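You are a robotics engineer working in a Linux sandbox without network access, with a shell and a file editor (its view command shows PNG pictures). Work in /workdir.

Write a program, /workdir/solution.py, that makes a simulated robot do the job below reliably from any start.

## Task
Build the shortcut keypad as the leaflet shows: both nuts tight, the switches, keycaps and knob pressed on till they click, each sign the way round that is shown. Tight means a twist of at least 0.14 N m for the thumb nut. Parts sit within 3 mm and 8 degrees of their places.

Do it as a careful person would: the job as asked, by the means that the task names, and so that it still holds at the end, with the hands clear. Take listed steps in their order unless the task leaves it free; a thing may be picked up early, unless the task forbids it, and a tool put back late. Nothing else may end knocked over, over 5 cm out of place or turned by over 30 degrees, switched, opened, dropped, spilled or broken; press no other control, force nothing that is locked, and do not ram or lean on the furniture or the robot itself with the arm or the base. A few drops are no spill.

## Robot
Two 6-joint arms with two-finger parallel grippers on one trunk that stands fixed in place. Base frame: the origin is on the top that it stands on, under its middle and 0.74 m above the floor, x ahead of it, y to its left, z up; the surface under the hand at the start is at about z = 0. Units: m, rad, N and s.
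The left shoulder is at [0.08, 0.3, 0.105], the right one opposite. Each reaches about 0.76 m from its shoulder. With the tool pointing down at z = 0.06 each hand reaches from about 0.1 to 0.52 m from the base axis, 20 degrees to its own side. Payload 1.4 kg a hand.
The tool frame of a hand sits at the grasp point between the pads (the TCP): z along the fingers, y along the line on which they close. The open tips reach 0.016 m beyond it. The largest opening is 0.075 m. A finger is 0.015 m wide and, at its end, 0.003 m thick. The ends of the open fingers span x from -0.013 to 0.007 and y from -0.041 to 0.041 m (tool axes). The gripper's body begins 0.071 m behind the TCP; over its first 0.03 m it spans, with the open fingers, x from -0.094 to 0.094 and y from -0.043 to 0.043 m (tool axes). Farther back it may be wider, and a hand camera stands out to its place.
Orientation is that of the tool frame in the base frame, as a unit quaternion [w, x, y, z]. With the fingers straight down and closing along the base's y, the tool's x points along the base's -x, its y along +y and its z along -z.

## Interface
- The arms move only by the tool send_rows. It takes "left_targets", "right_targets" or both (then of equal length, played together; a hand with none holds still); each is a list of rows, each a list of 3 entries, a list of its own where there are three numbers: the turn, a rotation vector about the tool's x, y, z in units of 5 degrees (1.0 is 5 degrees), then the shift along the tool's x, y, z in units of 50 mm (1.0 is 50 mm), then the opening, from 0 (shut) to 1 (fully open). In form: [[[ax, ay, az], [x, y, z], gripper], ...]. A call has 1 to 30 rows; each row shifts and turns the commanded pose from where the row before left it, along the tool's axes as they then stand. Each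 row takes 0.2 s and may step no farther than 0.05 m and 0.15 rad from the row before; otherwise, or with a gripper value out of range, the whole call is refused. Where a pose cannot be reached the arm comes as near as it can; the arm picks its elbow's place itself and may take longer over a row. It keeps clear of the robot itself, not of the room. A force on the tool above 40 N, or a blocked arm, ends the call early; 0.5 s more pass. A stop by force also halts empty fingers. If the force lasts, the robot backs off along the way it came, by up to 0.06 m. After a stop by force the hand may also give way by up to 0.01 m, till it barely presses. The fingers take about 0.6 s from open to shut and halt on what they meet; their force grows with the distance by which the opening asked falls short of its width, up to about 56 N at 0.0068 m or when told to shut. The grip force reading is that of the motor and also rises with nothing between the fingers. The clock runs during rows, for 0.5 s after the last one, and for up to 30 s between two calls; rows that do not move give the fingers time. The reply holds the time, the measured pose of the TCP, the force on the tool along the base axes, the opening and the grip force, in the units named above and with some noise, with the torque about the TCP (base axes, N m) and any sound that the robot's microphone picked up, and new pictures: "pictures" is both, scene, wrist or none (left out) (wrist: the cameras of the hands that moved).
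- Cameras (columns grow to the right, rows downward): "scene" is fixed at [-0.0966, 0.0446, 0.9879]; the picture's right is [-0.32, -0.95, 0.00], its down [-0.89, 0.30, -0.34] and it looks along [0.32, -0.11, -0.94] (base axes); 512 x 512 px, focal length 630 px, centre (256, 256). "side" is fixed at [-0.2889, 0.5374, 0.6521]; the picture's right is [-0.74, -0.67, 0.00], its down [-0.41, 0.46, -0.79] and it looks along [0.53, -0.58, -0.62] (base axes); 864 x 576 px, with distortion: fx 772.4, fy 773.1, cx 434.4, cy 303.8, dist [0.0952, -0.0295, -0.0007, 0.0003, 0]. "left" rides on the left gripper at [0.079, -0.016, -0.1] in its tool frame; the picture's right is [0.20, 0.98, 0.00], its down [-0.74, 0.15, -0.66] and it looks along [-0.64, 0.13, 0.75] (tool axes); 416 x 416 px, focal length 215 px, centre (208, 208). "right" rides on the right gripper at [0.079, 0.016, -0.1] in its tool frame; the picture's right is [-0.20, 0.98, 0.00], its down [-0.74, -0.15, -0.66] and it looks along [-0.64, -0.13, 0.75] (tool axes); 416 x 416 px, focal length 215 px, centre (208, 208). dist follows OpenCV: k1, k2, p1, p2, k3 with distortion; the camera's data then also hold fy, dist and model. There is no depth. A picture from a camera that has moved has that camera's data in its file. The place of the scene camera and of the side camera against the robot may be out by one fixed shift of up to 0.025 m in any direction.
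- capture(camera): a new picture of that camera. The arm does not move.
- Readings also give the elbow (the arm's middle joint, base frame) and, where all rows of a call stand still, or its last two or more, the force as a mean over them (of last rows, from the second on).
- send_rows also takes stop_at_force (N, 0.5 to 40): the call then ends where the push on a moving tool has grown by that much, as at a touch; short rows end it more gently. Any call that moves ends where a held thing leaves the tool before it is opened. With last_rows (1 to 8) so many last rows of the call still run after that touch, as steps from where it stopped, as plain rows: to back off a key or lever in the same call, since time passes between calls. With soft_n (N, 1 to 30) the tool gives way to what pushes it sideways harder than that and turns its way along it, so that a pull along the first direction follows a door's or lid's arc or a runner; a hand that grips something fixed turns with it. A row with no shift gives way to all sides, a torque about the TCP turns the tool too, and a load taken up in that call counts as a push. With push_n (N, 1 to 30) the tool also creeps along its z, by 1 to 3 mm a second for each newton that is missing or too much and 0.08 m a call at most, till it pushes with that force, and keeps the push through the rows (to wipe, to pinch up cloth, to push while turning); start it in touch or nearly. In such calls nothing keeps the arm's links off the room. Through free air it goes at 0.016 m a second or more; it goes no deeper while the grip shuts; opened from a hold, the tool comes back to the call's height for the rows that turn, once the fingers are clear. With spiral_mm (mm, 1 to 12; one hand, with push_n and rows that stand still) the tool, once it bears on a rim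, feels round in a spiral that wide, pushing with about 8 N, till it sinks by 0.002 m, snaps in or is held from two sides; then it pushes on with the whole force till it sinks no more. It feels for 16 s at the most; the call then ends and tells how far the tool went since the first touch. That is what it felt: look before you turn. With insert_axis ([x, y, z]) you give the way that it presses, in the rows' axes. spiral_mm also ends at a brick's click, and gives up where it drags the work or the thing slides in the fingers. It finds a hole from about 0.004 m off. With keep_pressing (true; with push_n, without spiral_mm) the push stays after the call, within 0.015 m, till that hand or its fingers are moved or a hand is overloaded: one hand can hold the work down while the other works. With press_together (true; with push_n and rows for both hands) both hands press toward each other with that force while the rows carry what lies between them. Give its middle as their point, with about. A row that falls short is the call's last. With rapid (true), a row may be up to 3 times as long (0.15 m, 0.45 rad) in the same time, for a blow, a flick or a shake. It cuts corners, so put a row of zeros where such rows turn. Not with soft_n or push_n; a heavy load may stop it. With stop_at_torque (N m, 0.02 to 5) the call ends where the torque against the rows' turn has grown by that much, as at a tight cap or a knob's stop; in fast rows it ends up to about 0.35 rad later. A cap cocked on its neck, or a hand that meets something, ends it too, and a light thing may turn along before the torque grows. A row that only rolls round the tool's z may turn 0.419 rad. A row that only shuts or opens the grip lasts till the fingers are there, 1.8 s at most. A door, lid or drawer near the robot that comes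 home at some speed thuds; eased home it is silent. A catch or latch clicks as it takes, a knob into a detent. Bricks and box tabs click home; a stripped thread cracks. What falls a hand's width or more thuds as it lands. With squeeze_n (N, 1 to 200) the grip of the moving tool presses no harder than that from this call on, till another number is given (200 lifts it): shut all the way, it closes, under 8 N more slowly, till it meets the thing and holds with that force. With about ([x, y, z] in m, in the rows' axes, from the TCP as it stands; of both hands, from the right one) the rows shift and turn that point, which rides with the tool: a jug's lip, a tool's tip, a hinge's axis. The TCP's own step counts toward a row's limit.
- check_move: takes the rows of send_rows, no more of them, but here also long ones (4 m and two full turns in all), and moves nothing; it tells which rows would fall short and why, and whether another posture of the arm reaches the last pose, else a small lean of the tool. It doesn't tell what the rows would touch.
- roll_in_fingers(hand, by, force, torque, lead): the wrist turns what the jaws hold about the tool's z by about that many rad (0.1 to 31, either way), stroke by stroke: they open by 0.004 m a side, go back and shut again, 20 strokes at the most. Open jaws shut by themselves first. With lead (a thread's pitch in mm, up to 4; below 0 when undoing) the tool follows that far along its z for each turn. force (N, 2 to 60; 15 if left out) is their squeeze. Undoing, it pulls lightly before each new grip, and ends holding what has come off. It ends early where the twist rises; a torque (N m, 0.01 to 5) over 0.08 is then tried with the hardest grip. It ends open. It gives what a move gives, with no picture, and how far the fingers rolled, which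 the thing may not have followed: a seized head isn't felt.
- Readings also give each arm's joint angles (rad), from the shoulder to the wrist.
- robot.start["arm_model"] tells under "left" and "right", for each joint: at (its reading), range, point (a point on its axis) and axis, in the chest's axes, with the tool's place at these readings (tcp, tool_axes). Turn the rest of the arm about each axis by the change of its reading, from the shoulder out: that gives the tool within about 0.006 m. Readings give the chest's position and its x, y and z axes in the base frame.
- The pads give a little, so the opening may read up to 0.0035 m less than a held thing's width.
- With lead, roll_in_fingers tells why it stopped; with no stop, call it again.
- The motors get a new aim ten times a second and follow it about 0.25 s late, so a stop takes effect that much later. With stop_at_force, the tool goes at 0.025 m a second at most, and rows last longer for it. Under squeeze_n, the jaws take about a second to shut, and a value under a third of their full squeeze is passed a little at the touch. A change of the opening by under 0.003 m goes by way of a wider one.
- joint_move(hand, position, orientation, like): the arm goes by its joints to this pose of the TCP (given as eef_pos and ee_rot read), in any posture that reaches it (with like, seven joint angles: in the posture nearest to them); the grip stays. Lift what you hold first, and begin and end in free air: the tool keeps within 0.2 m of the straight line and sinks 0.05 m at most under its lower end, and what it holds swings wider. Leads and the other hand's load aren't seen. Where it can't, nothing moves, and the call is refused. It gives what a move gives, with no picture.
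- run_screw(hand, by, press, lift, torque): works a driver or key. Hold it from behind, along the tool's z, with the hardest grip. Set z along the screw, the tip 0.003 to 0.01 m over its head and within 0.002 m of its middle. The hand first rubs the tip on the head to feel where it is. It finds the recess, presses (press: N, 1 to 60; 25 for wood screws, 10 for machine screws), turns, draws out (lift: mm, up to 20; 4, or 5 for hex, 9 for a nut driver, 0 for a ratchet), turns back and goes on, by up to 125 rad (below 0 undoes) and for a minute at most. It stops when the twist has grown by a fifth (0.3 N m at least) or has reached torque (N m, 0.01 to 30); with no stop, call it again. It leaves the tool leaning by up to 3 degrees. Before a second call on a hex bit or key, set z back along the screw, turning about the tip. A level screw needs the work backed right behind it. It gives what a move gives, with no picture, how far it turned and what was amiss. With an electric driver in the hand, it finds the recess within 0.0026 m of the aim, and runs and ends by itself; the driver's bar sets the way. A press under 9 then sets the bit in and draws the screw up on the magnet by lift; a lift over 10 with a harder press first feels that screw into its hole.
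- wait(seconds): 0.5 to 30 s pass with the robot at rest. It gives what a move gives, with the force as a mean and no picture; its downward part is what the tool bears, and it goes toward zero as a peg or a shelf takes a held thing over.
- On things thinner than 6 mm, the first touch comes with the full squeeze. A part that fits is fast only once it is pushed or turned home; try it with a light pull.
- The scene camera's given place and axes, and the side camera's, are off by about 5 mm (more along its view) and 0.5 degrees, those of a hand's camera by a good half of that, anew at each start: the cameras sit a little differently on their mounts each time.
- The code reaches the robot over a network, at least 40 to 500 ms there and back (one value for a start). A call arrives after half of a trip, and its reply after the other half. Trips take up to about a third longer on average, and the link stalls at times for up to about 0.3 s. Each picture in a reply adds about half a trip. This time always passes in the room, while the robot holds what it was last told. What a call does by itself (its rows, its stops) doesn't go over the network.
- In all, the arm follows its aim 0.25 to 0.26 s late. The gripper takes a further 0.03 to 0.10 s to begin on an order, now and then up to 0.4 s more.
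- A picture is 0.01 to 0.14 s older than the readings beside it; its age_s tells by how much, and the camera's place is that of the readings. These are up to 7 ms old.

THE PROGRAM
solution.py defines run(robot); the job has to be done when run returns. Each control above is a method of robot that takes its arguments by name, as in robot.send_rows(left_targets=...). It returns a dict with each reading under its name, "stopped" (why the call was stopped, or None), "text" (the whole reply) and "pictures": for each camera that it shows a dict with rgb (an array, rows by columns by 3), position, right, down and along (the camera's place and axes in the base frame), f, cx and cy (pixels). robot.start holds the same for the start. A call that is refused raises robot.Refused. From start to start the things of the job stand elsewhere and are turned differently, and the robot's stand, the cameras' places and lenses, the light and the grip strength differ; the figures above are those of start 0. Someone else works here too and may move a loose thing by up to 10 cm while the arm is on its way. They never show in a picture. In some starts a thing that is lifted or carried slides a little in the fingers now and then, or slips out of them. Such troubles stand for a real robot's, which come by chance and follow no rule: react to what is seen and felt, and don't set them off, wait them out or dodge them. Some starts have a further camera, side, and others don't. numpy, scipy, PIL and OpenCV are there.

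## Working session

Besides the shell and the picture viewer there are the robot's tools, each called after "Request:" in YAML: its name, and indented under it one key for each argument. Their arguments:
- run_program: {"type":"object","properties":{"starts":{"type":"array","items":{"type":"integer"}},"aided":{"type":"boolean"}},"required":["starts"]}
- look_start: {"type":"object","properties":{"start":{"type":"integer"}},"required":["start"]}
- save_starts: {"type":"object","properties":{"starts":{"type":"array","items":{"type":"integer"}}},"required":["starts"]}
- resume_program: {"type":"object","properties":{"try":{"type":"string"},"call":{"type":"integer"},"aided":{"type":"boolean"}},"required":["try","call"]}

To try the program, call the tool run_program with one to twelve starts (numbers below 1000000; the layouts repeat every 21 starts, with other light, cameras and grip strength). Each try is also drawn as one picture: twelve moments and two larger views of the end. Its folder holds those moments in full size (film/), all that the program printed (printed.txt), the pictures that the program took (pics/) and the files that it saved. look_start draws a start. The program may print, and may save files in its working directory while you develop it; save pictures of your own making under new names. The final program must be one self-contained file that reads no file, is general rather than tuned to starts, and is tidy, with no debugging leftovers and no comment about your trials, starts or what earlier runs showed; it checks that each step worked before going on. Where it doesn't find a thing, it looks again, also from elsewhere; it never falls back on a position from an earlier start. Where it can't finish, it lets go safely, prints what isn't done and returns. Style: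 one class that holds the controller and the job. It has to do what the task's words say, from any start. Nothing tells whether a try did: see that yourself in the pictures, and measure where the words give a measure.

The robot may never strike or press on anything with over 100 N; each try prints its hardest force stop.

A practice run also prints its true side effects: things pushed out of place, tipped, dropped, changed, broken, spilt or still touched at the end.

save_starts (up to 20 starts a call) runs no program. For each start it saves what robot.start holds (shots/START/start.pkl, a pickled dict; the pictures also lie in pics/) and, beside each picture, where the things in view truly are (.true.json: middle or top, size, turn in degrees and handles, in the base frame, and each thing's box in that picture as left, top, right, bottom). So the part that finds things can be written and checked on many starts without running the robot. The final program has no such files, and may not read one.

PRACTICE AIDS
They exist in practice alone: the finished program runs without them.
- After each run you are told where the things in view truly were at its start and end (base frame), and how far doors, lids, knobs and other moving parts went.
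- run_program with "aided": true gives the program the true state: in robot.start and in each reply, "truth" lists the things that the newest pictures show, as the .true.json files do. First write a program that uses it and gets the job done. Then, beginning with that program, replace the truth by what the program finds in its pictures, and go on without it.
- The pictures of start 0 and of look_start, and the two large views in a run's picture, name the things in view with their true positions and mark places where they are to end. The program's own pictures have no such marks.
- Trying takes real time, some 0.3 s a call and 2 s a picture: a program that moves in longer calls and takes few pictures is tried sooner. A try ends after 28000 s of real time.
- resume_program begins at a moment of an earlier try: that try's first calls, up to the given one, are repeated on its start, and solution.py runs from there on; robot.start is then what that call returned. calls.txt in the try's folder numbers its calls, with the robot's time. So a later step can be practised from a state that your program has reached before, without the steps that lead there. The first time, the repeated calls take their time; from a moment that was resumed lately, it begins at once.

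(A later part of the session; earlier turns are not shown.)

```bash
cd /workdir; cat src/50_plan.py src/60_handle.py
```

```text
    # ------------------------------------------------------------------ planning

    @staticmethod
    def hand_points(gap):
        """Points on the fingers, the four corners of each tip first, and on the gripper's body."""
        heights = np.array([15.2, 8, 0, -8, -17, -32, -48, -68]) * MM
        sections = np.transpose([np.interp(-heights, -FINGER_SECTIONS[:, 0], column) for column in FINGER_SECTIONS.T])
        fingers = [[x, side * (gap / 2 + y), z] for z, low, high, thick in sections
                   for x in (low, high) for y in (0, thick) for side in (-1, 1)]
        return np.vstack([fingers, grid(span(0.09, 0.03), span(0.04, 0.02), [-0.071, -0.1]).T])

    @staticmethod
    def outside(past):
        """The distance from a box of points that lie so far past each of its sides; negative inside."""
        return norm(past.clip(0), axis=-1) + past.max(-1).clip(None, 0)

    def crowding(self, points, ignored=None, margin=6 * MM):
        """By how many mm sets of points come too near to things, summed over the things."""
        boxes = [(thing.pose @ level(*thing.kind.middle), thing.kind.half, 0) for thing in self.things
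                 if thing is not ignored and thing.pose is not None]
        low = points[..., 2] < 0.02
        nearest = np.ones(low.shape)
        nearest[low] = np.hypot(self.clutter.query(points[low][:, :2], distance_upper_bound=margin)[0],
                                (points[low][:, 2] - 0.01).clip(0))
        total = 0.5 * (margin - nearest.min(-1)).clip(0)
        for pose, half, radius in boxes + self.fixtures:
            near = (abs(points - pose[:3, 3]) < abs(pose[:3, :3]) @ half + radius + margin).all(-1)
            past, distance = abs(carry(inv(pose), points[near])) - half, np.ones(near.shape)
            past = np.c_[self.outside(past[:, :2]) - radius, past[:, 2]]
            distance[near] = self.outside(past)
            total = total + (margin - distance.min(-1)).clip(0)
        return total / MM

    def allowed(self, arm, path):
        """How many of these joint aims in a row the robot would reach."""
        text = self.command(self.robot.check_move, arm, path)['text']
        short = re.search(r'fall short\W+rows? (\d+)', text)
        return len(path) if 'every row is in reach' in text else int(short.group(1)) - 1 if short else 0

    def hub(self, arm, joints):
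        """Joints of an upright hand at an easy distance from its shoulder, turned like these."""
        return np.r_[np.clip(joints[0], -1.0, 1.0), PARK[1:5], joints[5]]

    def make_way(self, arm):
        """Parks the other arm."""
        if self.busy not in (None, arm):
            self.travel(self.busy, PARK)

    def travel(self, arm, joints, **options):
        """Goes up, across and down again, by way of an easy distance from the shoulder if things are in the way."""
        self.make_way(arm)
        self.busy = None if joints is PARK else arm
        start, end = (self.above(arm, pose, max(CRUISE - pose[2, 3], 0))[0]
                      for pose in self.tool(arm, np.array([arm.link, joints])))
        points = self.hand_points(max(arm.gap, arm.opening * FULL_GAP))
        if arm.load:
            kind = arm.load.kind
            points = np.vstack([points, carry(arm.hold, grid(*map(span, kind.half, kind.half)).T + kind.middle)])
        first, last = self.hub(arm, start), self.hub(arm, end)
        ways = [[start, *middle, end] for middle in ([], [first], [last], [first, last])]
        sweeps = [np.vstack([np.linspace(a, b, 9) for a, b in zip(way, way[1:])]) for way in ways]
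        costs = [self.crowding(carry(self.tool(arm, sweep), points), arm.load, 0.015).max() + len(way)
                 for way, sweep in zip(ways, sweeps)]
        way = next((ways[i] for i in np.argsort(costs) if self.allowed(arm, sweeps[i]) == len(sweeps[i])), ways[-1])
        stops = [stop for stop, before in zip(way, [arm.link] + way) if abs(stop - before).max() > 0.02]
        stops = [stop for stop in stops if abs(stop - joints).max() > 0.02]
        return self.send(arm, self.route(arm, stops + [joints]), **options)

    def grasps(self, kind):
        """Ways to hold a part: the tool's poses in the part's frame, before and after the grip has set the part
        straight between the pads, how awkward each is, and which will do to mount it or to roll it upright."""
        if kind is PLATE:
            yaw, pitch, roll, along = grid([0, 180], span(30, 15), span(18, 6), [0, -20, 20])
        else:
            step = 180 if not kind.upright else 90 if kind.turns else 15
            yaw, pitch, roll, along = grid(np.arange(0, 360, step), span(36, 12), span(24, 12), 0)
        shift = kind.handle - (along + 20 * (kind is PLATE)) * MM * np.cos(yaw * DEG)
        poses = []
        for tipped in (roll, roll * (kind is PLATE)):
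            lean = frame(turn(np.outer(pitch, [0, DEG, 0])) @ turn(np.outer(tipped, [DEG, 0, 0])), [0, 0, 0])
            spin = level(yaw=yaw * DEG) @ DOWN @ lean @ level(-PAD, 0, 4 * MM - TIP)
            tips = carry(spin, self.hand_points(kind.width)[:8])[..., 2].reshape(-1, 4, 2).min(1)
            poses.append(level(shift, 0, kind.tips - (tips.max(1) if kind is PLATE else tips.min(1))) @ spin)
        blind = (kind is BOARD) * (1 - np.cos(yaw * DEG))
        awkward = (abs(pitch) / 12) ** 1.3 + abs(roll) / 4 + abs(along) / 15 + blind
        plain = (roll == 0) & (abs(pitch) <= 15 * kind.long) if kind.upright else poses[1][:, 0, 2] < -0.5
        return *poses, awkward, np.flatnonzero(plain)

    def effort(self, arm, thing, tools, opening):
        """What speaks against these poses of the tool; infinite where they are out of reach."""
        joints, reached = self.solve(arm, tools, 0.05)
        effort, joints, tools = np.full(reached.shape, np.inf), joints[reached], tools[reached]
        if reached.any():
            room = np.minimum(joints - arm.limits[:, 0], arm.limits[:, 1] - joints).min(-1)
            points = carry(tools, self.hand_points(thing.kind.width + opening))
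            crowded = self.crowding(points, thing) + (0.02 - points[:, 64:, 2].min(1)).clip(0) / MM
            cramped = (0.2 - norm(tools[:, :2, 3] - arm.points[0, :2], axis=-1)).clip(0) * 20
            stretched = 8 * (1.2 - joints[:, 2]).clip(0)
            effort[reached] = 0.6 * crowded + 4 * (0.2 - room).clip(0) + cramped + stretched + 0.2 * abs(joints[:, 0])
        return effort

    def targets(self, thing):
        """The equally good poses of a part on the keypad; for a tumbled one, poses on the table from which it
        topples the rest of a quarter turn."""
        kind = thing.kind
        if not kind.upright:
            tipped = twist([0, 0, 0, 0, -ROLL, 0]) @ level(*-kind.middle)
            return self.free_spots(thing) @ level(z=-carry(tipped, thing.shape[:, :3])[:, 2].min()) @ tipped
        turns = kind.turns or 12
        return self.base.pose @ level(thing.x, 0, kind.seat, np.arange(turns) * 2 * np.pi / turns)

    def free_spots(self, thing):
        """Poses on the open table where a part can be put down to take a new grip."""
        poses = level(*grid(np.arange(0.14, 0.4, 0.02), span(0.4, 0.02), 0, np.arange(0, 360, 45) * DEG))
        outline = grid(*(span(half + 0.012, 0.018) for half in thing.kind.half[:2]), 0.005).T
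        costs = self.crowding(carry(poses, outline), thing, 0.025) + 40 * norm(poses[:, :2, 3] - [0.28, 0], axis=1)
        chosen = []
        for pose in poses[np.argsort(costs)]:
            if len(chosen) < 24 and all(norm(pose - other) > 0.07 for other in chosen):
                chosen.append(pose)
        return np.array(chosen)

    def plan(self, thing):
        """Chooses the arm, the grip and where to bring a part: to the keypad, or first to a free spot."""
        before, after, awkward, plain = self.grasps(thing.kind)
        for tool in thing.tried:
            awkward = awkward + 4 * (norm((thing.pose @ before - tool) * [1, 1, 1, 30], axis=(1, 2)) < 0.25)
        targets, direct, picks, places, verdicts = self.targets(thing), [], [], [], {}
        for arm in self.arms:
            tools = targets[:, None] @ after[plain]
            placing = sum(self.effort(arm, thing, level(z=rise) @ tools, 6 * MM)
                          for rise in (0, thing.kind.entry - thing.kind.seat))
            if thing.kind in (SWITCH, CAP):
                placing += 9 * abs(tools[..., :3, 1] @ self.base.pose[:3, 0])
            picking = self.effort(arm, thing, thing.pose @ before, OPENING) + awkward
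            swings = abs(wrap(heading(targets) - heading(thing.pose))) * (0.7 if thing.kind.long else 0.1)
            direct += [(picking[i] + costs.min(), arm, i, targets[costs.argmin()], thing.kind.upright)
                       for i, costs in zip(plain, placing.T + swings)]
            picks.append(picking)
            places.append(placing.min(0) + awkward[plain])

        def staged():
            spots = self.free_spots(thing)
            onward = np.min([self.effort(arm, thing, spots[:, None] @ after[plain], OPENING) + placing
                             for arm, placing in zip(self.arms, places)], (0, 2))
            if thing.kind is PLATE:
                spots = spots @ frame(inv(levelled(thing.pose))[:3, :3] @ thing.pose[:3, :3],
                                      [0, 0, PLATE.half[1] * abs(thing.pose[2, 1])])
            for arm, picking in zip(self.arms, picks):
                best = np.argsort(picking)[:40]
                staging = self.effort(arm, thing, spots @ after[best, None], 6 * MM) + onward
                yield from ((picking[i] + 4 + costs.min(), arm, i, spots[costs.argmin()], False)
                            for i, costs in zip(best, staging))

        for limit, more in ((4 + np.min(picks) + np.min(places), list), (np.inf, staged)):
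            for cost, arm, i, goal, final in sorted([*direct, *more()], key=lambda option: option[0]):
                tools = thing.pose @ before[i], goal @ after[i]
                if cost < limit and all(self.in_reach(arm, tool, verdicts, 5 * MM) for tool in tools):
                    self.note('plan', thing.name, thing.kind.upright, arm.name, final, cost, awkward[i], len(verdicts), goal[:2, 3] / MM)
                    return Record(arm=arm, grasp=before[i], hold=inv(after[i]), goal=goal, final=final)
        raise Stuck('no hand can reach the %s' % thing.name)

    def in_reach(self, arm, tool, verdicts, margin):
        """Asks the robot whether it would come down to a pose, and a margin past it, without meeting itself."""
        key = arm.name, tool.tobytes()
        if key not in verdicts:
            self.make_way(arm)
            hover = backed(tool, HOVER)
            poses = [at_height(hover, max(CRUISE, hover[2, 3])), hover, backed(tool, HOVER / 2),
                     *(level(*np.array([[0, 0, -2], [1, 0, 0], [0, 1, 0], [-1, 0, 0], [0, -1, 0]]).T * margin) @ tool)]
            joints, reached = self.above(arm, np.array(poses))
            hub = self.hub(arm, joints[0])
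            path = np.vstack([np.linspace(arm.aim, hub, 4)[1:], np.linspace(hub, joints[0], 5)[1:-1], joints])
            verdicts[key] = reached.all() and self.solve(arm, tool, 0.015)[1] and self.allowed(arm, path) == len(path)
        return verdicts[key]

    # ------------------------------------------------------------------ watching the keypad and the hand

    def keypad_shape(self, eye, floor, pivot=np.eye(4)):
        """The edges of the keypad, as far as it is built, that lie above a height and can be seen from a point.
        They are given in a frame on the keypad."""
        shapes = []
        for thing in self.things:
            if thing.slot is not None:
                shape = thing.shape.reshape(-1, 4, 3) @ thing.slot[:3, :3].T
                shape[:, 0] += thing.slot[:3, 3]
                points, shown = carry(self.base.pose, shape[:, 0]), shape[:, 0, 2] > floor
                for other in self.things:
                    if other is not thing and other.pose is not None:
                        box = inv(other.pose @ level(*other.kind.middle))
                        start, way = carry(box, points), (eye - points) @ box[:3, :3].T
                        near, far = np.sort([(side * other.kind.half - start) / way for side in (-1, 1)], 0)
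                        shown &= near.max(1).clip(0) > far.min(1)
                shape[:, 0] -= pivot[:3, 3]
                shapes.append(shape[shown].reshape(-1, 12))
        return np.vstack(shapes)

    def place_keypad(self, pose):
        for thing in self.things:
            if thing.slot is not None:
                thing.pose = pose @ thing.slot

    def watch_keypad(self, view, reach=0, depth=0.2):
        """Fits the keypad's topmost layer to a picture, from up to so many mm aside and in depth; gives whether
        it is there."""
        floor = max(thing.kind.seat for thing in self.things[:3] if thing.slot is not None)
        pivot = level((inv(self.base.pose) @ view.tool)[0, 3], 0, PLATE.seat + PLATE.top)
        shape = self.keypad_shape(view.camera[:3, 3], floor + MM, pivot)
        if len(shape) < 20:
            return False
        x, y, z, yaw = grid(span(reach, 1.5), span(reach, 1.5), span(depth, 3), span(reach / 4, 1.5))
        poses = levelled(self.base.pose @ pivot) @ level(x * MM, y * MM, z * MM * (depth > 1), yaw * DEG)
        pose, score = self.search([view], shape, poses, [2, 2, depth, 0.4, 0.3, 1], 1.2)
        self.note('keypad', score, untwist(inv(self.base.pose @ pivot) @ pose) / np.repeat([MM, DEG], 3), view, shape, pose)
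        if score > 0.22:
            self.place_keypad(pose @ inv(pivot))
        return score > 0.22

    def visit_keypad(self, arm, tool, depth=0.2):
        """Goes to a pose over the keypad, given in the keypad's frame, and measures the keypad from there."""
        for _ in range(3):
            view = self.travel(arm, self.above(arm, self.base.pose @ tool)[0], look=True)
            if arm.load:
                self.watch_load(view)
            if self.watch_keypad(view, 7.5, depth) or self.watch_keypad(view, 12, 4):
                return view
            whole = Record(**{**vars(self.base), 'shape': self.keypad_shape(self.base.pose[:3, 3] + [0, 0, 0.3], 0)})
            if not self.locate(whole):
                break
            self.place_keypad(whole.pose)
        raise Stuck('the keypad is nowhere to be seen')

    def measure_studs(self, arm, tool):
        """Measures the keypad with an empty hand: from its middle, where both studs show, and from a pose where
        a long part will hide them."""
        arm.opening = 1.0
        middle = frame(tool[:3, :3], [*tool[:2, 0] * 0.02, tool[2, 3] + 0.01])
        views = [self.visit_keypad(arm, middle, 3), self.move(arm, self.base.pose @ tool, look=True)]
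        floor = 14 * MM if self.board.slot is None else BOARD.seat + MM
        shape = self.keypad_shape(views[0].camera[:3, 3], floor)
        pose = self.track(views, shape, levelled(self.base.pose), [3, 3, 3, 0.6, 0.6, 1], (2, 2, 1.5, 1.5))
< truncated lines 243-356 >
...the table beneath the hand."""
        middle = self.tool(arm) @ arm.hold @ level(*arm.load.kind.middle)
        arm.load.pose = at_height(levelled(middle), 0)

    # ------------------------------------------------------------------ putting parts on the keypad

    def touch(self, arm, spot, gap=0.0):
        """Brings the empty fingertips down on a spot of the keypad, whose depth a picture leaves in doubt;
        gives whether they have met it at about the right height."""
        arm.opening = gap / FULL_GAP
        view = self.visit_keypad(arm, at_height(spot, max(LOOKOUT, spot[2, 3] + 18 * MM)) @ inv(TIPS))
        goal = self.base.pose @ spot
        self.hover(arm, TIPS, goal, 8 * MM, pace=0.5)
        self.trim(arm, TIPS, goal, 1.2 * MM, 8 * MM, 4 * MM)
        sunk = self.descend(arm, TIPS, goal[2, 3], 7 * MM)
        if abs(sunk) < 7 * MM:
            self.place_keypad(self.deeper(view, goal, sunk) @ self.base.pose)
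        return abs(sunk) < 7 * MM

    def held(self, arm):
        """The pose of the held part on the keypad."""
        return inv(self.base.pose) @ self.tool(arm) @ arm.hold

    def bear(self, arm, pose, force, aside=(0, 0), **options):
        """Presses the held part toward a pose on the keypad."""
        tool = self.base.pose @ pose @ inv(arm.hold)
        view = self.press(arm, tool, force, aside=self.base.pose[:2, :2] @ aside, **options)
        self.note('bear', force, untwist(inv(pose) @ self.held(arm)) / np.repeat([MM, DEG], 3), self.reply[arm.name + '_wrist_force'][2])
        return view

    def align(self, arm, pose):
        """Brings the held part's leading point to where it would sink onto a pose on the keypad."""
        kind = arm.load.kind
        lead, rise = arm.hold @ level(kind.lead), (8 if kind.long else 6) * MM
        view = self.hover(arm, lead, self.base.pose @ pose, rise, pace=0.5, look=not kind.long)
        if view:
            arm.load.pose = view.tool @ arm.hold
            self.watch_keypad(view)
        self.trim(arm, lead, self.base.pose @ pose, 0.4 * MM, rise, 0.4 * rise, kind.lever)
        self.note('aligned', untwist(inv(pose) @ self.held(arm) @ level(kind.lead)) / np.repeat([MM, DEG], 3))

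    def slide_in(self, arm, aim, way):
        """Dips one corner of a leaning switch into its hole, slides it into the hole's corner and sets it
        upright; gives whether it has gone in."""
        leaning = at_height(aim, SWITCH.entry)
        leaning[:3, :3] = turn(np.cross([0, 0, LEAN], [*way, 0])) @ aim[:3, :3]
        self.align(arm, level(*way * -2.4 * MM) @ leaning)
        self.sink(arm, arm.hold, (self.base.pose @ leaning)[2, 3], 2)
        self.bear(arm, at_height(leaning, 23 * MM), 1.5, 3 * way)
        self.bear(arm, at_height(aim, 22 * MM), 1, 0.5 * way)
        self.bear(arm, level(*self.held(arm)[:2, 3], aim[2, 3], heading(aim)), SWITCH.force)
        return 'snap' in self.sounds or self.held(arm)[2, 3] + GIVE * SWITCH.force < 22 * MM

    def slip_on(self, arm, aim):
        """Lowers the held part over its stud, stem or shaft for as long as it follows; gives whether it has
        gone on."""
        kind = arm.load.kind
        entry = at_height(aim, kind.entry) @ twist([kind.lead, 0, 0, 0, kind.dip, 0])
        self.align(arm, entry)
        sunk = self.descend(arm, arm.hold @ level(kind.lead), (self.base.pose @ entry)[2, 3], 4 * MM)
        self.note('sunk', untwist(inv(entry) @ self.held(arm) @ level(kind.lead)) / np.repeat([MM, DEG], 3))
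        if sunk < 2.5 * MM and kind not in (CAP, KNOB):
            return False
        if kind.long:
            return self.thread(arm)
        self.bear(arm, level(*self.held(arm)[:2, 3], kind.seat, heading(aim)), kind.force)
        return self.held(arm)[2, 3] < kind.entry - 4 * MM if kind is NUT else 'snap' in self.sounds

    def thread(self, arm):
        """Lowers a long part that has found one stud, and swings it from side to side till the other end has
        found its own; gives whether both ends have gone down."""
        kind, lead = arm.load.kind, level(arm.load.kind.lead)

        def lower(height, force):
            pose = at_height(levelled(self.held(arm) @ lead), height) @ inv(lead)
            self.watch_load(self.bear(arm, pose, force, look=True))
            self.note('ends', carry(self.held(arm), np.outer(STUDS, [MM, 0, 0])).ravel() / MM)
            return carry(self.held(arm), np.outer(STUDS, [MM, 0, 0]))[:, 2].max() < height + 5 * MM

        for swing in (0.03, 0.045, 0.06, 0):
            if lower(kind.entry - 10 * MM, 1):
                return lower(kind.seat, kind.force)
            if swing:
                spin = np.linalg.solve(self.jacobian(arm, arm.link, arm.hold @ lead), [0, 0, 0, 0, 0, swing])
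                self.send(arm, arm.aim + np.outer(np.sin(np.linspace(0, 4 * np.pi, 29)), spin), free=False)
        return False

    @staticmethod
    def likeliest(misses, sight, bias):
        """The likeliest spot for a part's hole that misses have not ruled out.  Pictures leave most doubt along
        the camera's line of sight, and a bias along it."""
        spots = grid(span(4.5, 0.25), span(4.5, 0.25)).T
        chance = (1 + ((spots[:, 0] - bias) / 3) ** 2 + (spots[:, 1] / 2) ** 2) ** -3
        spots = spots @ turn([0, 0, -sight])[:2, :2] * MM
        for spot, weight in misses:
            chance *= 1 - weight * np.exp(-0.5 * (norm(spots - spot, axis=1) / (0.7 * MM)) ** 2)
        return spots[chance.argmax()]

    def mount(self, thing, slot, arm):
        """Brings the held part over its place and offers it, a little aside each time, till it goes in."""
        kind, lookout = thing.kind, at_height(slot, LOOKOUT) @ inv(arm.hold)
        if kind.long:
            self.watch_load(self.travel(arm, self.above(arm, self.base.pose @ lookout)[0], look=True), trusted=True)
        else:
            self.visit_keypad(arm, lookout)
        self.sounds, misses = [], []
        for way in np.tile(DIAGONALS, (4 if kind.long else 2, 1)):
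            spot = self.likeliest(misses, heading(lookout), kind is BOARD)
            aim = level(*spot) @ slot
            if self.slide_in(arm, aim, way) if kind is SWITCH else self.slip_on(arm, aim):
                break
            misses += [(spot, 0.35), (((self.held(arm) - slot) @ level(kind.lead))[:2, 3], 0.85)]
            self.send(arm, [arm.motor], free=False)
            clear = level(*self.held(arm)[:2, 3], kind.entry + 8 * MM, heading(slot))
            self.watch_load(self.move(arm, self.base.pose @ clear @ inv(arm.hold), look=True, pace=0.3))
        else:
            raise Mishap('the %s does not go in' % thing.name)
        if kind.long and self.shove is not None: self.bear(arm, self.held(arm), 0.5, self.shove)  # DEV
        self.send(arm, [arm.motor], free=False)
        self.note('eased', untwist(inv(slot) @ self.held(arm)) / np.repeat([MM, DEG], 3), 'tool', lookout[:2, :2].T @ ((self.held(arm) - slot) @ level(kind.lead))[:2, 3] / MM, self.sounds)
        self.release(arm)
        thing.slot, thing.pose = slot, self.base.pose @ slot
        self.withdraw(arm)
        self.note('left', self.sounds)

    def press_home(self, thing):
        """Presses on a part of the keypad with the fingertips; gives whether it stood as high as it should."""
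        spots = level(thing.x, 0, thing.kind.seat + thing.kind.top, np.arange(0, 360, 15) * DEG)
        tools, verdicts = self.base.pose @ spots @ inv(TIPS), {}
        options = [(cost + (arm is not self.busy) + 3 * abs(spot[1, 0]), arm, spot, tool) for arm in self.arms
                   for cost, spot, tool in zip(self.effort(arm, thing, tools, -thing.kind.width), spots, tools)]
        for cost, arm, spot, tool in sorted(options, key=lambda option: option[0]):
            if cost < np.inf and self.in_reach(arm, tool, verdicts, 3 * MM):
                met = self.touch(arm, spot)
                if met:
                    self.press(arm, self.tool(arm), thing.kind.force + 2)
                    self.send(arm, [arm.motor], free=False)
                self.withdraw(arm)
                self.note('pressed', thing.name, met, self.clicks, self.sounds)
                return met
        raise Stuck('no hand can press on the %s' % thing.name)

    def make_fast(self, thing):
        """Presses parts home, the latest first, till each has clicked and none has sprung out again.  Switches
        spring out where the nuts clamp the plate off its middle, so these are eased while the switch sets it right."""
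        fitted = [other for other in self.things[5:] if other.slot is not None]
        uppermost = list({other.x: other for other in fitted}.values())
        uppermost.sort(key=fitted.index, reverse=True)
        for attempt in range(6):
            if self.clicks >= len(fitted):
                self.sprung = False
                return
            nuts = self.nuts if self.sprung and (thing.kind is SWITCH or attempt > 1) else []
            self.note('make_fast', self.clicks, len(fitted), len(nuts))
            for nut in nuts:
                self.loosen(nut)
            self.sprung, clicks = False, self.clicks
            astray = [other for other in uppermost if self.clicks < len(fitted) and not self.press_home(other)]
            if astray or (self.clicks == clicks and not self.sprung):
                other = (astray or uppermost)[0]
                other.slot, other.done, other.upset = None, False, True
                raise Mishap('the %s does not sit in its place' % other.name)
            for nut in nuts:
                self.tighten(nut)
        raise Stuck('the %s or one of its like keeps springing out' % thing.name)

    # ------------------------------------------------------------------ the nuts

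    def stroke_poses(self, nut, height, yaws):
        return self.base.pose @ level(nut.x, 0, height, yaws) @ inv(TIPS)

    def stroke_range(self, nut):
        """The arm with the longest run of turns, clockwise from above, in which it can work on a nut."""
        yaws, options = -np.arange(72) * 5 * DEG, []
        tools = self.stroke_poses(nut, 0.028, yaws)
        for arm in self.arms:
            joints, efforts = self.solve(arm, tools)[0], self.effort(arm, nut, tools, OPENING)
            for count, start in itertools.product((35, 28, 21, 14), range(0, 72, 2)):
                window = (start + np.arange(count)) % 72
                if abs(np.diff(joints[window, 5])).max() < 1:
                    cost = efforts[window].max() + 150 / count + (arm is not self.busy)
                    options.append((cost, arm, joints[window[::3]], yaws[start] + yaws[:count]))
        for cost, arm, path, window in sorted(options, key=lambda option: option[0]):
            self.make_way(arm)
            path = np.vstack([np.linspace(arm.aim, self.hub(arm, path[0]), 4)[1:], path])
            if cost < np.inf and self.allowed(arm, path) == len(path):
                self.note('window', arm.name, len(window), cost)
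                return arm, window
        raise Stuck('no hand can turn the %s' % nut.name)

    def sweep(self, arm, nut, height, yaws, **options):
        """Turns the hand about a nut."""
        joints = self.solve(arm, self.stroke_poses(nut, height, yaws))[0]
        ahead = np.tanh(np.gradient(joints, axis=0) / 0.01) * (SLIDE + BACKLASH)
        self.send(arm, (joints + ahead)[1:], **options)

    def turn_to(self, arm, nut, height, yaws, yaw, **options):
        """Turns the hand about a nut as fast as it goes; gives how far it has turned clockwise."""
        start = self.stroke_angle(arm, yaws)
        self.sweep(arm, nut, height, np.linspace(start, yaw, int(abs(yaw - start) / (22 * DEG)) + 2), rapid=True, **options)
        return start - self.stroke_angle(arm, yaws)

    def stroke_angle(self, arm, yaws):
        return yaws.mean() + wrap(heading(inv(self.base.pose) @ self.tool(arm) @ DOWN) - yaws.mean())

    def draw_tight(self, arm, nut, yaws):
        """Turns a nut on in small steps with a firm grip; gives whether the twist has reached its mark."""
        start, twists = min(yaws.mean() + 45 * DEG, yaws[0]), [0]
        self.turn_to(arm, nut, 0.030, yaws, start)
        self.grip(arm, 0, squeeze_n=40)
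        for yaw in np.arange(start, max(start - 100 * DEG, yaws[-1]) + 6 * DEG, -6 * DEG):
            self.sweep(arm, nut, 0.028, yaw - np.array([0, 3, 6]) * DEG, free=False)
            twists.append(self.reply[arm.name + '_ft_torque'][2])
            if np.mean(twists[-2:]) > TIGHT:
                break
        self.note('draw', np.array(twists) * 100, arm.gap / MM)
        self.release(arm, 12 * MM)
        return np.mean(twists[-2:]) > TIGHT

    def reach_round(self, nut):
        """Brings open fingers round a nut on its stud; gives the arm and the turns in which it can work."""
        arm, yaws = self.stroke_range(nut)
        if not self.touch(arm, level(nut.x, 0, nut.slot[2, 3] + NUT.top, yaws.mean())):
            nut.slot = nut.slot if nut.turned else None
            raise Mishap('the %s is not on its stud' % nut.name)
        over = self.stroke_poses(nut, 0.049, yaws.mean())
        self.move(arm, over, pace=0.3)
        self.grip(arm, NUT.width + 12 * MM)
        self.trim(arm, np.eye(4), over, 1.5 * MM, band=4 * MM)
        self.move(arm, self.stroke_poses(nut, 0.032, yaws.mean()), pace=0.5)
        return arm, yaws

    def tighten(self, nut):
        """Runs a nut down its stud stroke by stroke, and then draws it tight."""
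        arm, yaws = self.reach_round(nut)
        limit = nut.turned + 10
        while nut.turned < limit:
            height = max(0.032 - nut.turned * 0.5 * MM, 0.029)
            self.turn_to(arm, nut, height, yaws, yaws[0])
            self.grip(arm, 0, squeeze_n=10)
            if arm.gap < NUT.width - 5 * MM:
                nut.slot = nut.slot if nut.turned else None
                raise Mishap('the %s is not on its stud' % nut.name)
            nut.turned += self.turn_to(arm, nut, height, yaws, yaws[-1], free=False, stop_at_torque=0.1) / (2 * np.pi)
            stopped = self.reply['stopped']
            self.note('stroke', nut.turned, arm.gap / MM, self.reply[arm.name + '_ft_torque'][2] * 100, bool(stopped))
            self.release(arm, 12 * MM)
            if (stopped or nut.turned > 6.5) and self.draw_tight(arm, nut, yaws):
                nut.slot, nut.done = at_height(nut.slot, PLATE.seat + PLATE.top), True
                return self.withdraw(arm)
        raise Stuck('the %s does not get tight' % nut.name)

    def loosen(self, nut):
        """Turns a nut back by about half a turn."""
        arm, yaws = self.reach_round(nut)
        nut.done = False
        for _ in range(int(np.ceil(160 * DEG / np.ptp(yaws)))):
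            self.turn_to(arm, nut, 0.029, yaws, yaws[-1])
            self.grip(arm, 0, squeeze_n=40)
            self.turn_to(arm, nut, 0.029, yaws, yaws[0], free=False)
            self.release(arm, 12 * MM)
        self.withdraw(arm)
```

```bash
cd /workdir; cat src/70_job.py; cat dv.py; cat mk.sh; cat solution.py
```

```text
    # ------------------------------------------------------------------ the job

    def bring(self, thing):
        """Takes one part from where it lies to its place, or one step nearer; gives whether it is there."""
        if thing.pose is None and not self.locate(thing):
            raise Stuck('the %s is nowhere to be seen' % thing.name)
        plan = self.plan(thing)
        slot = inv(self.base.pose) @ plan.goal
        if plan.final and thing.kind.long:
            self.measure_studs(plan.arm, at_height(slot, LOOKOUT) @ inv(plan.hold))
        elif plan.final:
            spot = level(thing.x, 0, thing.kind.entry, heading(slot @ inv(plan.hold) @ TIPS))
            self.touch(plan.arm, spot, 22 * MM * (thing.kind is SWITCH))
            self.withdraw(plan.arm)
        if not self.pick(thing, plan):
            return False
        if plan.final:
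            self.mount(thing, slot, plan.arm)
        else:
            self.set_down(thing, plan.goal, plan.arm)
        return plan.final

    def recover(self, thing):
        """After a mishap: puts down what is still held, or lets go and looks where the part has got to."""
        arm, thing.upset = self.busy, True
        if arm and arm.load and arm.gap > thing.kind.width - 5 * MM:
            self.withdraw(arm)
            spots = self.free_spots(thing)
            return self.set_down(thing, spots[self.effort(arm, thing, spots @ inv(arm.hold), 6 * MM).argmin()], arm)
        if arm:
            if arm.load:
                self.let_fall(arm)
            self.release(arm, max(thing.kind.width + 10 * MM - arm.gap, 0))
            self.withdraw(arm)
        if thing.slot is None:
            self.locate(thing)

    def fit(self, thing):
        """Takes a part one step further, and fastens it once it is in its place."""
        if thing.slot is not None or self.bring(thing):
            if thing.kind is NUT:
                self.tighten(thing)
            elif not thing.kind.long:
                self.make_fast(thing)
            thing.done = True

    def build(self):
        """Works on the first part that isn't done till there is none, and tries again after mishaps."""
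        tries, upset = Counter(), None
        while upset or not all(thing.done for thing in self.things):
            thing = upset or next(thing for thing in self.things if not thing.done)
            if not tries[thing.name]: self.note('checkpoint', thing.name)  # DEV
            tries[thing.name] += 1
            if tries[thing.name] > 20:
                raise Stuck('the %s could not be fitted' % thing.name)
            try:
                self.recover(thing) if upset else self.fit(thing)
                upset = None
                if all(other.done for other in self.things):
                    self.stand_clear()
                    self.things[-1].done = self.clicks >= len(self.things[5:])
            except Mishap as mishap:
                self.note('MISHAP', str(mishap)[:110], self.sounds)
                print('Trying again:', mishap)
                upset = thing

    def stand_clear(self):
        """Puts down or lets go of what is held, and takes the hand away."""
        arm = self.busy
        if arm and arm.load:
            self.recover(arm.load)
        elif arm and self.tool(arm)[2, 3] < LOOKOUT + TIP:
            self.release(arm)
            self.withdraw(arm)
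        if self.busy:
            self.travel(self.busy, PARK)

    def work(self):
        try:
            if not self.views:  # DEV
              self.survey()
              self.calibrate()
              self.find_parts()
            self.build()
        except (Stuck, Mishap) as trouble:
            self.note('STUCK', trouble)
            print('Stopped:', trouble)
        try:
            self.stand_clear()
        except (Stuck, Mishap) as trouble:
            print('The hands are not clear:', trouble)
        missing = [thing.name for thing in self.things if not thing.done]
        print('Not done: ' + ', '.join(missing) if missing else 'The keypad is built.')
        self.note('DONE' if not missing else 'FAILED')


def run(robot):
    KeypadBuilder(robot).work()
import os
for k in('OMP_NUM_THREADS','OPENBLAS_NUM_THREADS'): os.environ[k]='1'
import sys,pickle,glob,time; sys.path.insert(0,'/workdir')
from kp import *
import kp
cv2.setNumThreads(1)
np.set_printoptions(suppress=True,linewidth=220,precision=1)
class Tap:
    """logs every call"""
    def __init__(s,r): s.r=r;s.start=r.start;s.Refused=r.Refused;s.log=[('start',{},r.start)]
    def __getattr__(s,n):
        def f(**k):
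            r=getattr(s.r,n)(**k);s.log.append((n,k,r));return r
        return f
def pack(v): return Record(**{**vars(v),'image':v.image.astype(np.uint8)})
def save(b,name='state.pkl',**extra):
    d={k:v for k,v in vars(b).items() if k not in('robot','reply','views')};d['views']=[pack(v) for v in b.views];d.update(extra);pickle.dump(d,open(name,'wb'))
def restore(run,name='state.pkl',cls=None):
    b=object.__new__(cls or KeypadBuilder);vars(b).update(pickle.load(open((glob.glob('/workdir/runs/'+run)+glob.glob('/workdir/st/'+run))[0]+'/'+name,'rb')))
    for v in b.views+getattr(b,'close',[]): v.image=v.image.astype(np.float32)
    return b
KINDS=dict(base=BASE,board=BOARD,plate=PLATE,nut=NUT,switch=SWITCH,keycap=CAP,knob=KNOB)
def rekind(b):
    new=leaflet()
    for n in new:
        t=[t for t in b.things if t.name==n.name][0];k=[f.kind for f in t.forms].index(t.kind) if hasattr(t,'forms') else 0
        vars(n).update({a:v for a,v in vars(t).items() if a in('pose','slot','done','upset','turned','tried')},**vars(n.forms[min(k,len(n.forms)-1)]))
    for a in b.arms:
        if a.load: a.load=[n for n in new if n.name==a.load.name][0]
    b.things=new;b.base,b.board,b.plate=new[:3];b.nuts=new[3:5]
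    for k,v in dict(rear=level(.6),clicks=0,table=((.26,0),(.32,.7))).items(): vars(b).setdefault(k,v)
    return b
def fmt(x):
    if isinstance(x,np.ndarray): return '['+' '.join('%.1f'%v for v in x.ravel())+']'
    if isinstance(x,(float,np.floating)): return '%.2f'%x if abs(x)<1 else '%.1f'%x
    return str(x)
class Dev(KeypadBuilder):
    """logs notes to log.txt, fits to fits.pkl, checkpoints to cp_N.pkl"""
    calls0=0;stop=None;cur='';limit=1700
    def calls(s): return s.calls0+len(s.robot.log)-1
    def note(s,*w):
        if w[0]=='short?' and not w[1]: return
        if w[0]=='checkpoint':
            pickle.dump({**{k:v for k,v in vars(s).items() if k not in('robot','reply','views','fits')},'views':[Record(**{**vars(v),'image':None,'free':None}) for v in s.views],'calls0':s.calls()},open('cp_%s.pkl'%w[1].replace(' ','_'),'wb'))
            if not s.calls0 and w[1]=='board': save(s)
        k=[i for i,x in enumerate(w) if hasattr(x,'camera')]
        if k:
            v=w[k[0]];s.fits=getattr(s,'fits',[]);w,rest=w[:k[0]]+('#%d'%len(s.fits),),w[k[0]+1:]
            s.fits.append((w[0],s.calls(),Record(**{**vars(pack(v)),'arm':Record(name=v.arm.name,lens=v.arm.lens)}),*[np.array(x,np.float32) for x in rest],s.reply.get('truth')))
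        if w[0]=='checkpoint': s.cur=w[1]
        if w[0] in('ends','located','confirm','load','sunk','eased','MISHAP','gap','left','aligned'):
            key=s.cur.replace('first ','').replace('second ','').split()[0];me=[t for t in s.things if t.name==s.cur]
            T=[t for t in s.reply.get('truth') or [] if key in t['name']]
            if T and me and me[0].pose is not None:
                a=s.busy;p=(s.tool(a)[:3,3] if a else me[0].pose[:3,3]);t=min(T,key=lambda t:norm(np.array(t['centre'])-p))
                w=w+('| z%d-%d t%d'%(t['foot_top_z'][0]*1e3,t['foot_top_z'][1]*1e3,t['tilt']),)+((np.array(t['centre'][:2])*1e3,) if w[0]=='MISHAP' else ())
        if s.calls()>s.limit: raise KeyboardInterrupt
        open('log.txt','a').write('%d %.0fs '%(s.calls(),s.reply['clock'])+' '.join(map(fmt,w))+'\n')
        if w[0]=='checkpoint' and w[1]==s.stop: raise KeyboardInterrupt
def session(robot,cls=Dev,resume=None,stop=None,job=None):
    import traceback
    r=Tap(robot)
    if resume:
        b=object.__new__(cls);vars(b).update(pickle.load(open(glob.glob('/workdir/runs/'+resume[0])[0]+'/cp_%s.pkl'%resume[1],'rb')));rekind(b);b.robot=r;b.reply=robot.start
    else: b=cls(r)
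    b.stop=stop
    try: (job or cls.work)(b)
    except KeyboardInterrupt: pass
    except Exception as e: open('log.txt','a').write(traceback.format_exc());print('EXC',repr(e)[:200])
    finally:
        pickle.dump(getattr(b,'fits',[]),open('fits.pkl','wb'));pickle.dump([(n,k,{a:c for a,c in x.items() if a!='pictures'}) for n,k,x in r.log],open('log.pkl','wb'));print('cpu %.0f'%time.process_time())
#!/bin/sh
cd /workdir; cat src/*.py > kp.py; python3 -m pyflakes kp.py 2>/dev/null; python3 -c "import kp"
import sys,os;sys.path.insert(0,'/workdir')
from dv import *
S=int(os.getcwd().split('start')[-1])
Dev.shove={105:(2,-2),106:(2,-2),107:(2,-2),108:(2,-2),117:(2,-2),110:(-2,-2),111:(-2,-2),112:(-2,-2),113:(0,-2.5),114:(0,-2.5)}.get(S)
Dev.limit=1300
def run(robot): session(robot)
```

```bash
cd /workdir; sed -n 60,190p src/60_handle.py; sed -n 1,162p src/15_shapes.py
```

```text
        a long part will hide them."""
        arm.opening = 1.0
        middle = frame(tool[:3, :3], [*tool[:2, 0] * 0.02, tool[2, 3] + 0.01])
        views = [self.visit_keypad(arm, middle, 3), self.move(arm, self.base.pose @ tool, look=True)]
        floor = 14 * MM if self.board.slot is None else BOARD.seat + MM
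        shape = self.keypad_shape(views[0].camera[:3, 3], floor)
        pose = self.track(views, shape, levelled(self.base.pose), [3, 3, 3, 0.6, 0.6, 1], (2, 2, 1.5, 1.5))
        self.note('studs', untwist(inv(self.base.pose) @ pose) / np.repeat([MM, DEG], 3), pose[2, 3] / MM, views[0], shape, pose)
        self.place_keypad(self.track(views[1:], shape, pose, [1, 1, 0.2, 0.1, 0.1, 0.1], (1.5, 1.5)))
        self.note('studs', untwist(inv(pose) @ self.base.pose) / np.repeat([MM, DEG], 3), views[1], shape, self.base.pose)

    def watch_load(self, view, trusted=False):
        """Fits the held part to a picture; it may have slid along the fingers or swung between the pads.  A small
        shift is taken for the picture's own error, unless that is trusted."""
        arm = view.arm
        thing, across = arm.load, level(yaw=heading(inv(arm.hold)))
        pose, long = view.tool @ arm.hold @ across, arm.load.kind.long
        shape = (thing.shape.reshape(-1, 4, 3) @ across[:3, :3]).reshape(-1, 12)
        z, roll, pitch = grid(span(5, 1), span(6 * long, 2), span(8 * long, 2))
        pads = level(*(inv(pose) @ view.tool @ level(PAD, 0, TIP - 3 * MM))[:3, 3])
        poses = pose @ pads @ twist(np.c_[0 * z, 0 * z, z * MM, roll * DEG, pitch * DEG, 0 * z]) @ inv(pads)
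        spread = [2, 1, 3, 3, 3, 2] if long else [0.4, 0.3, 1.5, 0.5, 0.7, 0.7]
        fitted, score = self.search([view], shape, poses, spread)
        change = inv(pose @ pads) @ fitted @ pads
        self.note('load', score, untwist(change) / np.repeat([MM, DEG], 3), view, shape, fitted)
        if norm(change[:3, 3]) < 1.5 * MM and not trusted:
            change = frame(change[:3, :3] if long else np.eye(3), [0, 0, 0])
        thing.pose = pose @ pads @ change @ inv(across @ pads)
        arm.hold = inv(view.tool) @ thing.pose

    @staticmethod
    def deeper(view, pose, depth):
        """The shift that takes a pose so much farther down along the line of sight."""
        sight = (pose - view.camera)[:3, 3]
        return level(*sight * depth / -sight[2])

    # ------------------------------------------------------------------ picking up and putting down

    def tips(self, arm):
        """A frame on the tool at the lowest corner of its fingers."""
        corners = self.hand_points(arm.gap)[:8]
        return level(*corners[carry(self.tool(arm), corners)[:, 2].argmin()])

    def pick(self, thing, plan):
        """Looks at a part from close by and grips it.  Gives False if it has to be planned anew."""
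        arm, kind, planned = plan.arm, thing.kind, thing.pose
        arm.opening = (kind.width + OPENING) / FULL_GAP
        view = self.travel(arm, self.above(arm, backed(planned @ plan.grasp, HOVER))[0], look=True)
        if not self.confirm(thing, view):
            thing.tried.append(planned @ plan.grasp)
            self.locate(thing)
            return False
        turned = untwist(inv(planned) @ thing.pose)[3:] / [5, 5, 20]
        if thing.kind is not kind or abs(turned).max() > DEG:
            return False
        thing.tried.append(thing.pose @ plan.grasp)
        if not self.in_reach(arm, thing.pose @ plan.grasp, {}, MM):
            return False
        view = self.straddle(thing, plan, view)
        spread = [2, 2, 2 if kind is PLATE else 0.3, *([2, 1, 1] if kind.long else [0.1, 0.1, 3])]
        pose, score = self.search([view], thing.shape, thing.pose @ level(*grid(span(3, 1), span(3, 1)) * MM), spread)
        self.note('before', score, untwist(inv(thing.pose) @ pose) / np.repeat([MM, DEG], 3), view, thing.shape, pose)
        if score < 0.15:
            raise Mishap('the %s is not between the fingers' % thing.name)
        self.grip(arm, 0, squeeze_n=40)
        self.note('gap', arm.gap / MM, (inv(view.tool) @ pose - plan.hold)[:3, 3] / MM)
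        if abs(arm.gap - kind.width + MM) > 2.5 * MM:
            raise Mishap('the fingers missed the %s' % thing.name)
        arm.load, arm.hold = thing, self.settled(inv(view.tool) @ pose, plan.hold, kind)
        thing.tried = []
        self.move(arm, backed(view.tool, HOVER), pace=0.5)
        return True

    def straddle(self, thing, plan, view):
        """Brings the open fingers down beside a part, feeling how deep it lies; gives a picture from there."""
        arm, kind = plan.arm, thing.kind
        clear = backed(thing.pose @ plan.grasp, min(kind.top - kind.tips + 6 * MM, 15 * MM))
        self.move(arm, clear)
        self.trim(arm, np.eye(4), clear, 2 * MM, band=4 * MM)
        self.move(arm, backed(thing.pose @ plan.grasp, 3 * MM), pace=0.3)
        if kind is not PLATE:
            floor = thing.pose @ level(kind.handle, 0, kind.floor)
            sunk = self.descend(arm, self.tips(arm), floor[2, 3], 15 * MM)
            if abs(sunk) > 9 * MM:
                raise Mishap('the fingers do not come down beside the %s' % thing.name)
            thing.pose = self.deeper(view, floor, sunk) @ thing.pose
            self.sink(arm, np.eye(4), (thing.pose @ plan.grasp)[2, 3])
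        grasp = thing.pose @ plan.grasp
        grasp = level(z=max(-(grasp @ self.tips(arm))[2, 3], 0) * (kind is PLATE)) @ grasp
        self.trim(arm, np.eye(4), grasp, 1.5 * MM, band=(0.9 if kind is SWITCH else 1.5) * MM, lever=kind.half[0])
        return self.send(arm, [arm.aim], free=False, look=True)

    @staticmethod
    def settled(found, planned, kind):
        """Where a part comes to lie in the hand when the pads have centred it and set it straight."""
        handle = level(kind.handle, 0, kind.tips + 4 * MM) if kind is not PLATE else level(inv(planned)[0, 3])
        shift = (found @ handle - planned @ handle)[:3, 3] * [1, 0, 1]
        return frame(np.eye(3), shift) @ planned

    def release(self, arm, room=10 * MM):
        """Takes the push off and opens the fingers."""
        arm.load, arm.opening = None, min((arm.gap + room) / FULL_GAP, 1)
        self.send(arm, [arm.motor], free=False)

    def withdraw(self, arm):
        self.move(arm, backed(self.tool(arm), 25 * MM), pace=0.4)

    def set_down(self, thing, goal, arm):
        """Puts the held part on the table."""
        tool = goal @ inv(arm.hold)
        self.travel(arm, self.above(arm, tool, 15 * MM)[0])
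        self.press(arm, tool, 6)
        self.send(arm, [arm.motor], free=False)
        self.let_fall(arm)
        if goal[2, 2] < 0.5:
            vars(thing).update(vars(thing.forms[0]))
        self.release(arm)
        self.withdraw(arm)

    def let_fall(self, arm):
        """Takes the held part to lie on the table beneath the hand."""
        middle = self.tool(arm) @ arm.hold @ level(*arm.load.kind.middle)
        arm.load.pose = at_height(levelled(middle), 0)

    # ------------------------------------------------------------------ putting parts on the keypad

    def touch(self, arm, spot, gap=0.0):
        """Brings the empty fingertips down on a spot of the keypad, whose depth a picture leaves in doubt;
        gives whether they have met it at about the right height."""
        arm.opening = gap / FULL_GAP
        view = self.visit_keypad(arm, at_height(spot, max(LOOKOUT, spot[2, 3] + 18 * MM)) @ inv(TIPS))


def oblong(length, width, z=0.0, x=0.0, y=0.0, corner=0.0):
    """The corners of a rectangle, which may be cut off."""
    a, b = length / 2, width / 2
    half = [[a, corner - b], [a, b - corner], [a - corner, b], [corner - a, b]] if corner else [[a, -b], [a, b]]
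    return np.array([[x + sign * u, y + sign * v, z] for sign in (1, -1) for u, v in half])


def circle(diameter, z=0.0, x=0.0, count=24):
    angles = np.arange(count) * 2 * np.pi / count
    return np.c_[x + diameter / 2 * np.cos(angles), diameter / 2 * np.sin(angles), np.full(count, z)]


def drawn(corners, step=1.5, facing=1):
    """The edges of a flat figure that faces up or down.  Each row holds a point, the edge's direction and two
    normals; the point shows where just one of these faces the camera."""
    corners = np.vstack([corners, corners[0]])
    points, tangents = edge_points(corners, np.ceil(norm(np.diff(corners, axis=0), axis=1) / step).astype(int))
    return np.c_[points * MM, tangents, np.tile([0, 0, facing, 0, 0, -1], (len(points), 1))]


def solid(*rings, step=1.5):
    """The edges of the convex body round these corners; each one shows only where it is on the outline."""
    hull, rows = ConvexHull(np.vstack(rings)), []
    normals = hull.equations[:, :3]
    for face, corner in np.ndindex(hull.neighbors.shape):
        other, ends = hull.neighbors[face, corner], hull.points[np.delete(hull.simplices[face], corner)]
        if other > face and normals[face] @ normals[other] < 0.999:
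            points, tangents = edge_points(ends, [int(np.ceil(norm(ends[1] - ends[0]) / step))])
            rows.append(np.c_[points * MM, tangents, np.tile(np.r_[normals[face], normals[other]], (len(points), 1))])
    return np.vstack(rows)


def sign(*halves, upright=False):
    """The edges of a keycap's sign, from one half of each of its figures."""
    figures = [np.array(half + [(x, -y) for x, y in half[::-1] if y]) for half in halves]
    return [drawn(np.c_[figure[:, ::-1] if upright else figure, [10.2] * len(figure)], 1.2) for figure in figures]


def part(name, kind, *colours, x=0.0, marks=()):
    """A part, with x as its place along the keypad.  Its frame lies in the middle of its underside."""
    forms = [Record(kind=kind, shape=np.vstack([*kind.edges, *marks])),
             *(Record(kind=lying, shape=np.vstack(lying.edges)) for lying in kind.tumbled)]
    return Record(name=name, colours=np.array(colours), x=x * MM, forms=forms, **vars(forms[0]),
                  pose=None, slot=None, done=False, upset=False, turned=0.0, tried=[])


def likeness(colours, wanted):
    """How like one of the wanted colours these are, from 0 to 1.  Light changes much but the hue, and that too
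    where it overexposes the picture."""
    colours, best = np.float32(colours).clip(0), np.inf
    hues = np.complex64(np.exp(2j * np.pi / 3 * np.arange(3)))
    chroma, shade = colours @ hues, np.log(colours.mean(-1) + 20)
    for colour, gain in itertools.product(wanted, (1, 1.3, 1.65)):
        exposed = np.minimum(gain * colour, 255)
        own = exposed @ hues
        change = (chroma - own) * np.exp(-1j * np.angle(own))
        best = np.minimum(best, (change.real / (20 + 0.6 * abs(own))) ** 2 + (change.imag / (18 + 0.12 * abs(own))) ** 2
                          + ((shade - np.log(exposed.mean() + 20)) / 0.85) ** 2 + (np.log(gain) / 0.8) ** 2)
    return 1 / (1 + best ** 2)


def kind(size, turns, edges, patch=None, force=3, dip=0.0, upright=True, **lengths):
    """What parts of a kind share.  So many turns leave it the same, and its patch has the part's colour.

    handle, width: where along it the fingers hold it, and how far apart.
    floor, tips: how far above its underside the fingers come down beside it, and where they grip.
    entry, seat: the height of its underside where it first meets the keypad, and where it ends.
    lead, dip: where along it that first meeting is, and by what angle that end is lowered for it.
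    lever: how far from there a wrong turn matters.
    """
    low, high = np.array(size).T * MM
    patch = np.array(patch or size).T * MM
    lengths = dict.fromkeys(['handle', 'floor', 'entry', 'seat', 'lead', 'lever'], 0) | lengths
    return Record(middle=(low + high) / 2, half=(high - low) / 2, top=high[2], turns=turns, edges=edges,
                  patch=Record(middle=patch.mean(0), half=(patch[1] - patch[0]) / 2), long=high[0] > 0.1,
                  force=force, dip=dip, upright=upright, tumbled=[],
                  **{name: length * MM for name, length in lengths.items()})


def tumbled(upright, angle, *edges):
    """The kind that a part belongs to when it has rolled over by so many degrees, with its top toward x."""
    shape = np.vstack(edges).reshape(-1, 4, 3)
    flat = abs(shape[:, 2:, 2]).min(1) == 1
    shape = shape @ turn([0, angle * DEG, 0]).T
    shape[flat, 3] = [0, 0, -1]
    low, high = shape[:, 0].min(0), shape[:, 0].max(0)
    shape[:, 0] -= [(low[0] + high[0]) / 2, 0, low[2]]
    turns = 1 if angle < 180 else upright.turns and 4
    return kind(block(*(high - low) / MM), turns, [shape.reshape(-1, 12)], upright=False,
                width=upright.width / MM, tips=1.5)


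def block(length, width, height):
    return [(-length / 2, length / 2), (-width / 2, width / 2), (0, height)]


SLOTS = [-60, -36, -12, 12, 36, 60]
STUDS = [-95, 95]
BASE = kind([(-113, 113), (-45, 29), (0, 12)], 1,
            [solid(oblong(222, 72, 3, y=-8), oblong(224.7, 74, 12.7, y=-8), step=6),
             drawn(np.array([[-112, -31, 13.2], [112, -31, 13.2]]), 12),
             *(solid(circle(13, 14.5, x, 16), circle(13, 18, x, 16), step=2) for x in STUDS),
             *(solid(circle(5.2, 19, x, 12), circle(5.2, 36.2, x, 12)) for x in STUDS)],
            patch=[(-113, 113), (-44, -31), (0, 12)])
BOARD = kind(block(210, 44, 2), 1,
             [solid(oblong(209.8, 43.8, 0), oblong(209.8, 43.8, 2), step=5),
              *(drawn(oblong(4.5, 2.8, 2, x, 13), 2.5) for x in SLOTS),
              *(drawn(oblong(2.8, 2.8, 2, x)) for x in SLOTS[:5]),
              solid(oblong(11.3, 11.3, 2, SLOTS[5]), oblong(11.3, 11.3, 8.8, SLOTS[5]), step=2),
              solid(circle(6, 9, SLOTS[5], 12), circle(6, 18, SLOTS[5], 12), step=2),
              *(drawn(circle(13, 3.5, x, 16), 4) for x in STUDS)],
             handle=SLOTS[5], width=11.3, tips=3, floor=2, entry=37, seat=18, force=5,
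             lead=STUDS[1], dip=1.5 * DEG, lever=50)
PLATE = kind(block(214, 48, 4), 2,
             [drawn(oblong(214, 48, 4, corner=2), 5),
              *(drawn(oblong(14.2, 14.2, 4, x), 4) for x in SLOTS),
              *(drawn(circle(5.8, 4, x, 8), 4) for x in STUDS)],
             width=48, tips=-4, entry=37, seat=21, force=6, lever=107)
NUT = kind(block(21, 21, 13), 0,
           [solid(circle(21.5, 3.3), circle(21.5, 12.8), step=3), drawn(circle(5.4, 12.8, 0, 8), 4)],
           width=21.5, tips=4, entry=37, seat=29.7)
SWITCH = kind(block(15, 15, 16), 4,
              [solid(oblong(13.4, 13.4), oblong(15.8, 15.8, 8.5), oblong(12.3, 12.3, 12), step=2)],
              width=15.5, tips=6.4, entry=25, seat=19.7, force=11, lever=7.5)
CAP = kind(block(17.5, 17.5, 11), 1,
           [solid(oblong(18.5, 18.5, corner=1), oblong(15.5, 15.5, 10, corner=1), step=2)],
           width=18, tips=3, entry=35.3, seat=31.5, force=8, lever=9)
KNOB = kind(block(21, 21, 17), 0, [solid(circle(21.2), circle(21, 15.8), step=3)],
            width=21, tips=5, entry=36, seat=26, force=12)
NUT.tumbled = [tumbled(NUT, angle, *NUT.edges) for angle in (90, 180)]
SWITCH.tumbled = [tumbled(SWITCH, 90, *SWITCH.edges)]
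CAP.tumbled = [tumbled(CAP, angle, *CAP.edges) for angle in (98.5, 180)]
KNOB.tumbled = [tumbled(KNOB, angle, *KNOB.edges) for angle in (90, 180)]
MAST = solid(circle(100, 0, count=32), circle(100, 42, count=32), step=5)


def leaflet():
    """The parts in the order in which they are put together.  The middle switch is the first of the switches,
    as it sets the plate right for the others."""
    brass = (122, 102, 33), (230, 200, 105)
    return [part('base', BASE, (160, 118, 88)),
            part('board', BOARD, (66, 136, 86)),
            part('plate', PLATE, (190, 198, 205)),
            part('first nut', NUT, *brass, x=STUDS[0]),
            part('second nut', NUT, *brass, x=STUDS[1]),
            part('yellow switch', SWITCH, (218, 196, 58), x=SLOTS[2]),
            part('blue switch', SWITCH, (52, 101, 180), x=SLOTS[1]),
            part('red switch', SWITCH, (173, 57, 52), x=SLOTS[0]),
            part('green switch', SWITCH, (55, 126, 70), x=SLOTS[3]),
            part('brown switch', SWITCH, (115, 83, 61), x=SLOTS[4]),
            part('teal keycap', CAP, (70, 156, 155), x=SLOTS[0],
                 marks=sign([(-4.2, 3.7), (-2.2, 3.7)], [(-2.6, 0), (3.9, 3.9)])),
            part('orange keycap', CAP, (233, 141, 60), x=SLOTS[1], marks=sign([(-2.5, 3.4), (3.9, 0)])),
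            part('purple keycap', CAP, (135, 105, 186), x=SLOTS[2],
                 marks=sign([(-5.1, 3.8), (0.2, 0)], [(-0.4, 3.8), (5.2, 0)])),
            part('pink keycap', CAP, (236, 164, 194), x=SLOTS[3],
                 marks=sign([(-3.8, 1.5), (-1.2, 1.5), (2.8, 4.2)])),
            part('cream keycap', CAP, (210, 210, 196), x=SLOTS[4],
                 marks=sign([(-3.7, 4.2), (-2.3, 4.2)], [(-0.6, 4.1), (4.2, 0)], upright=True)),
            part('knob', KNOB, (34, 36, 40), x=SLOTS[5])]
```

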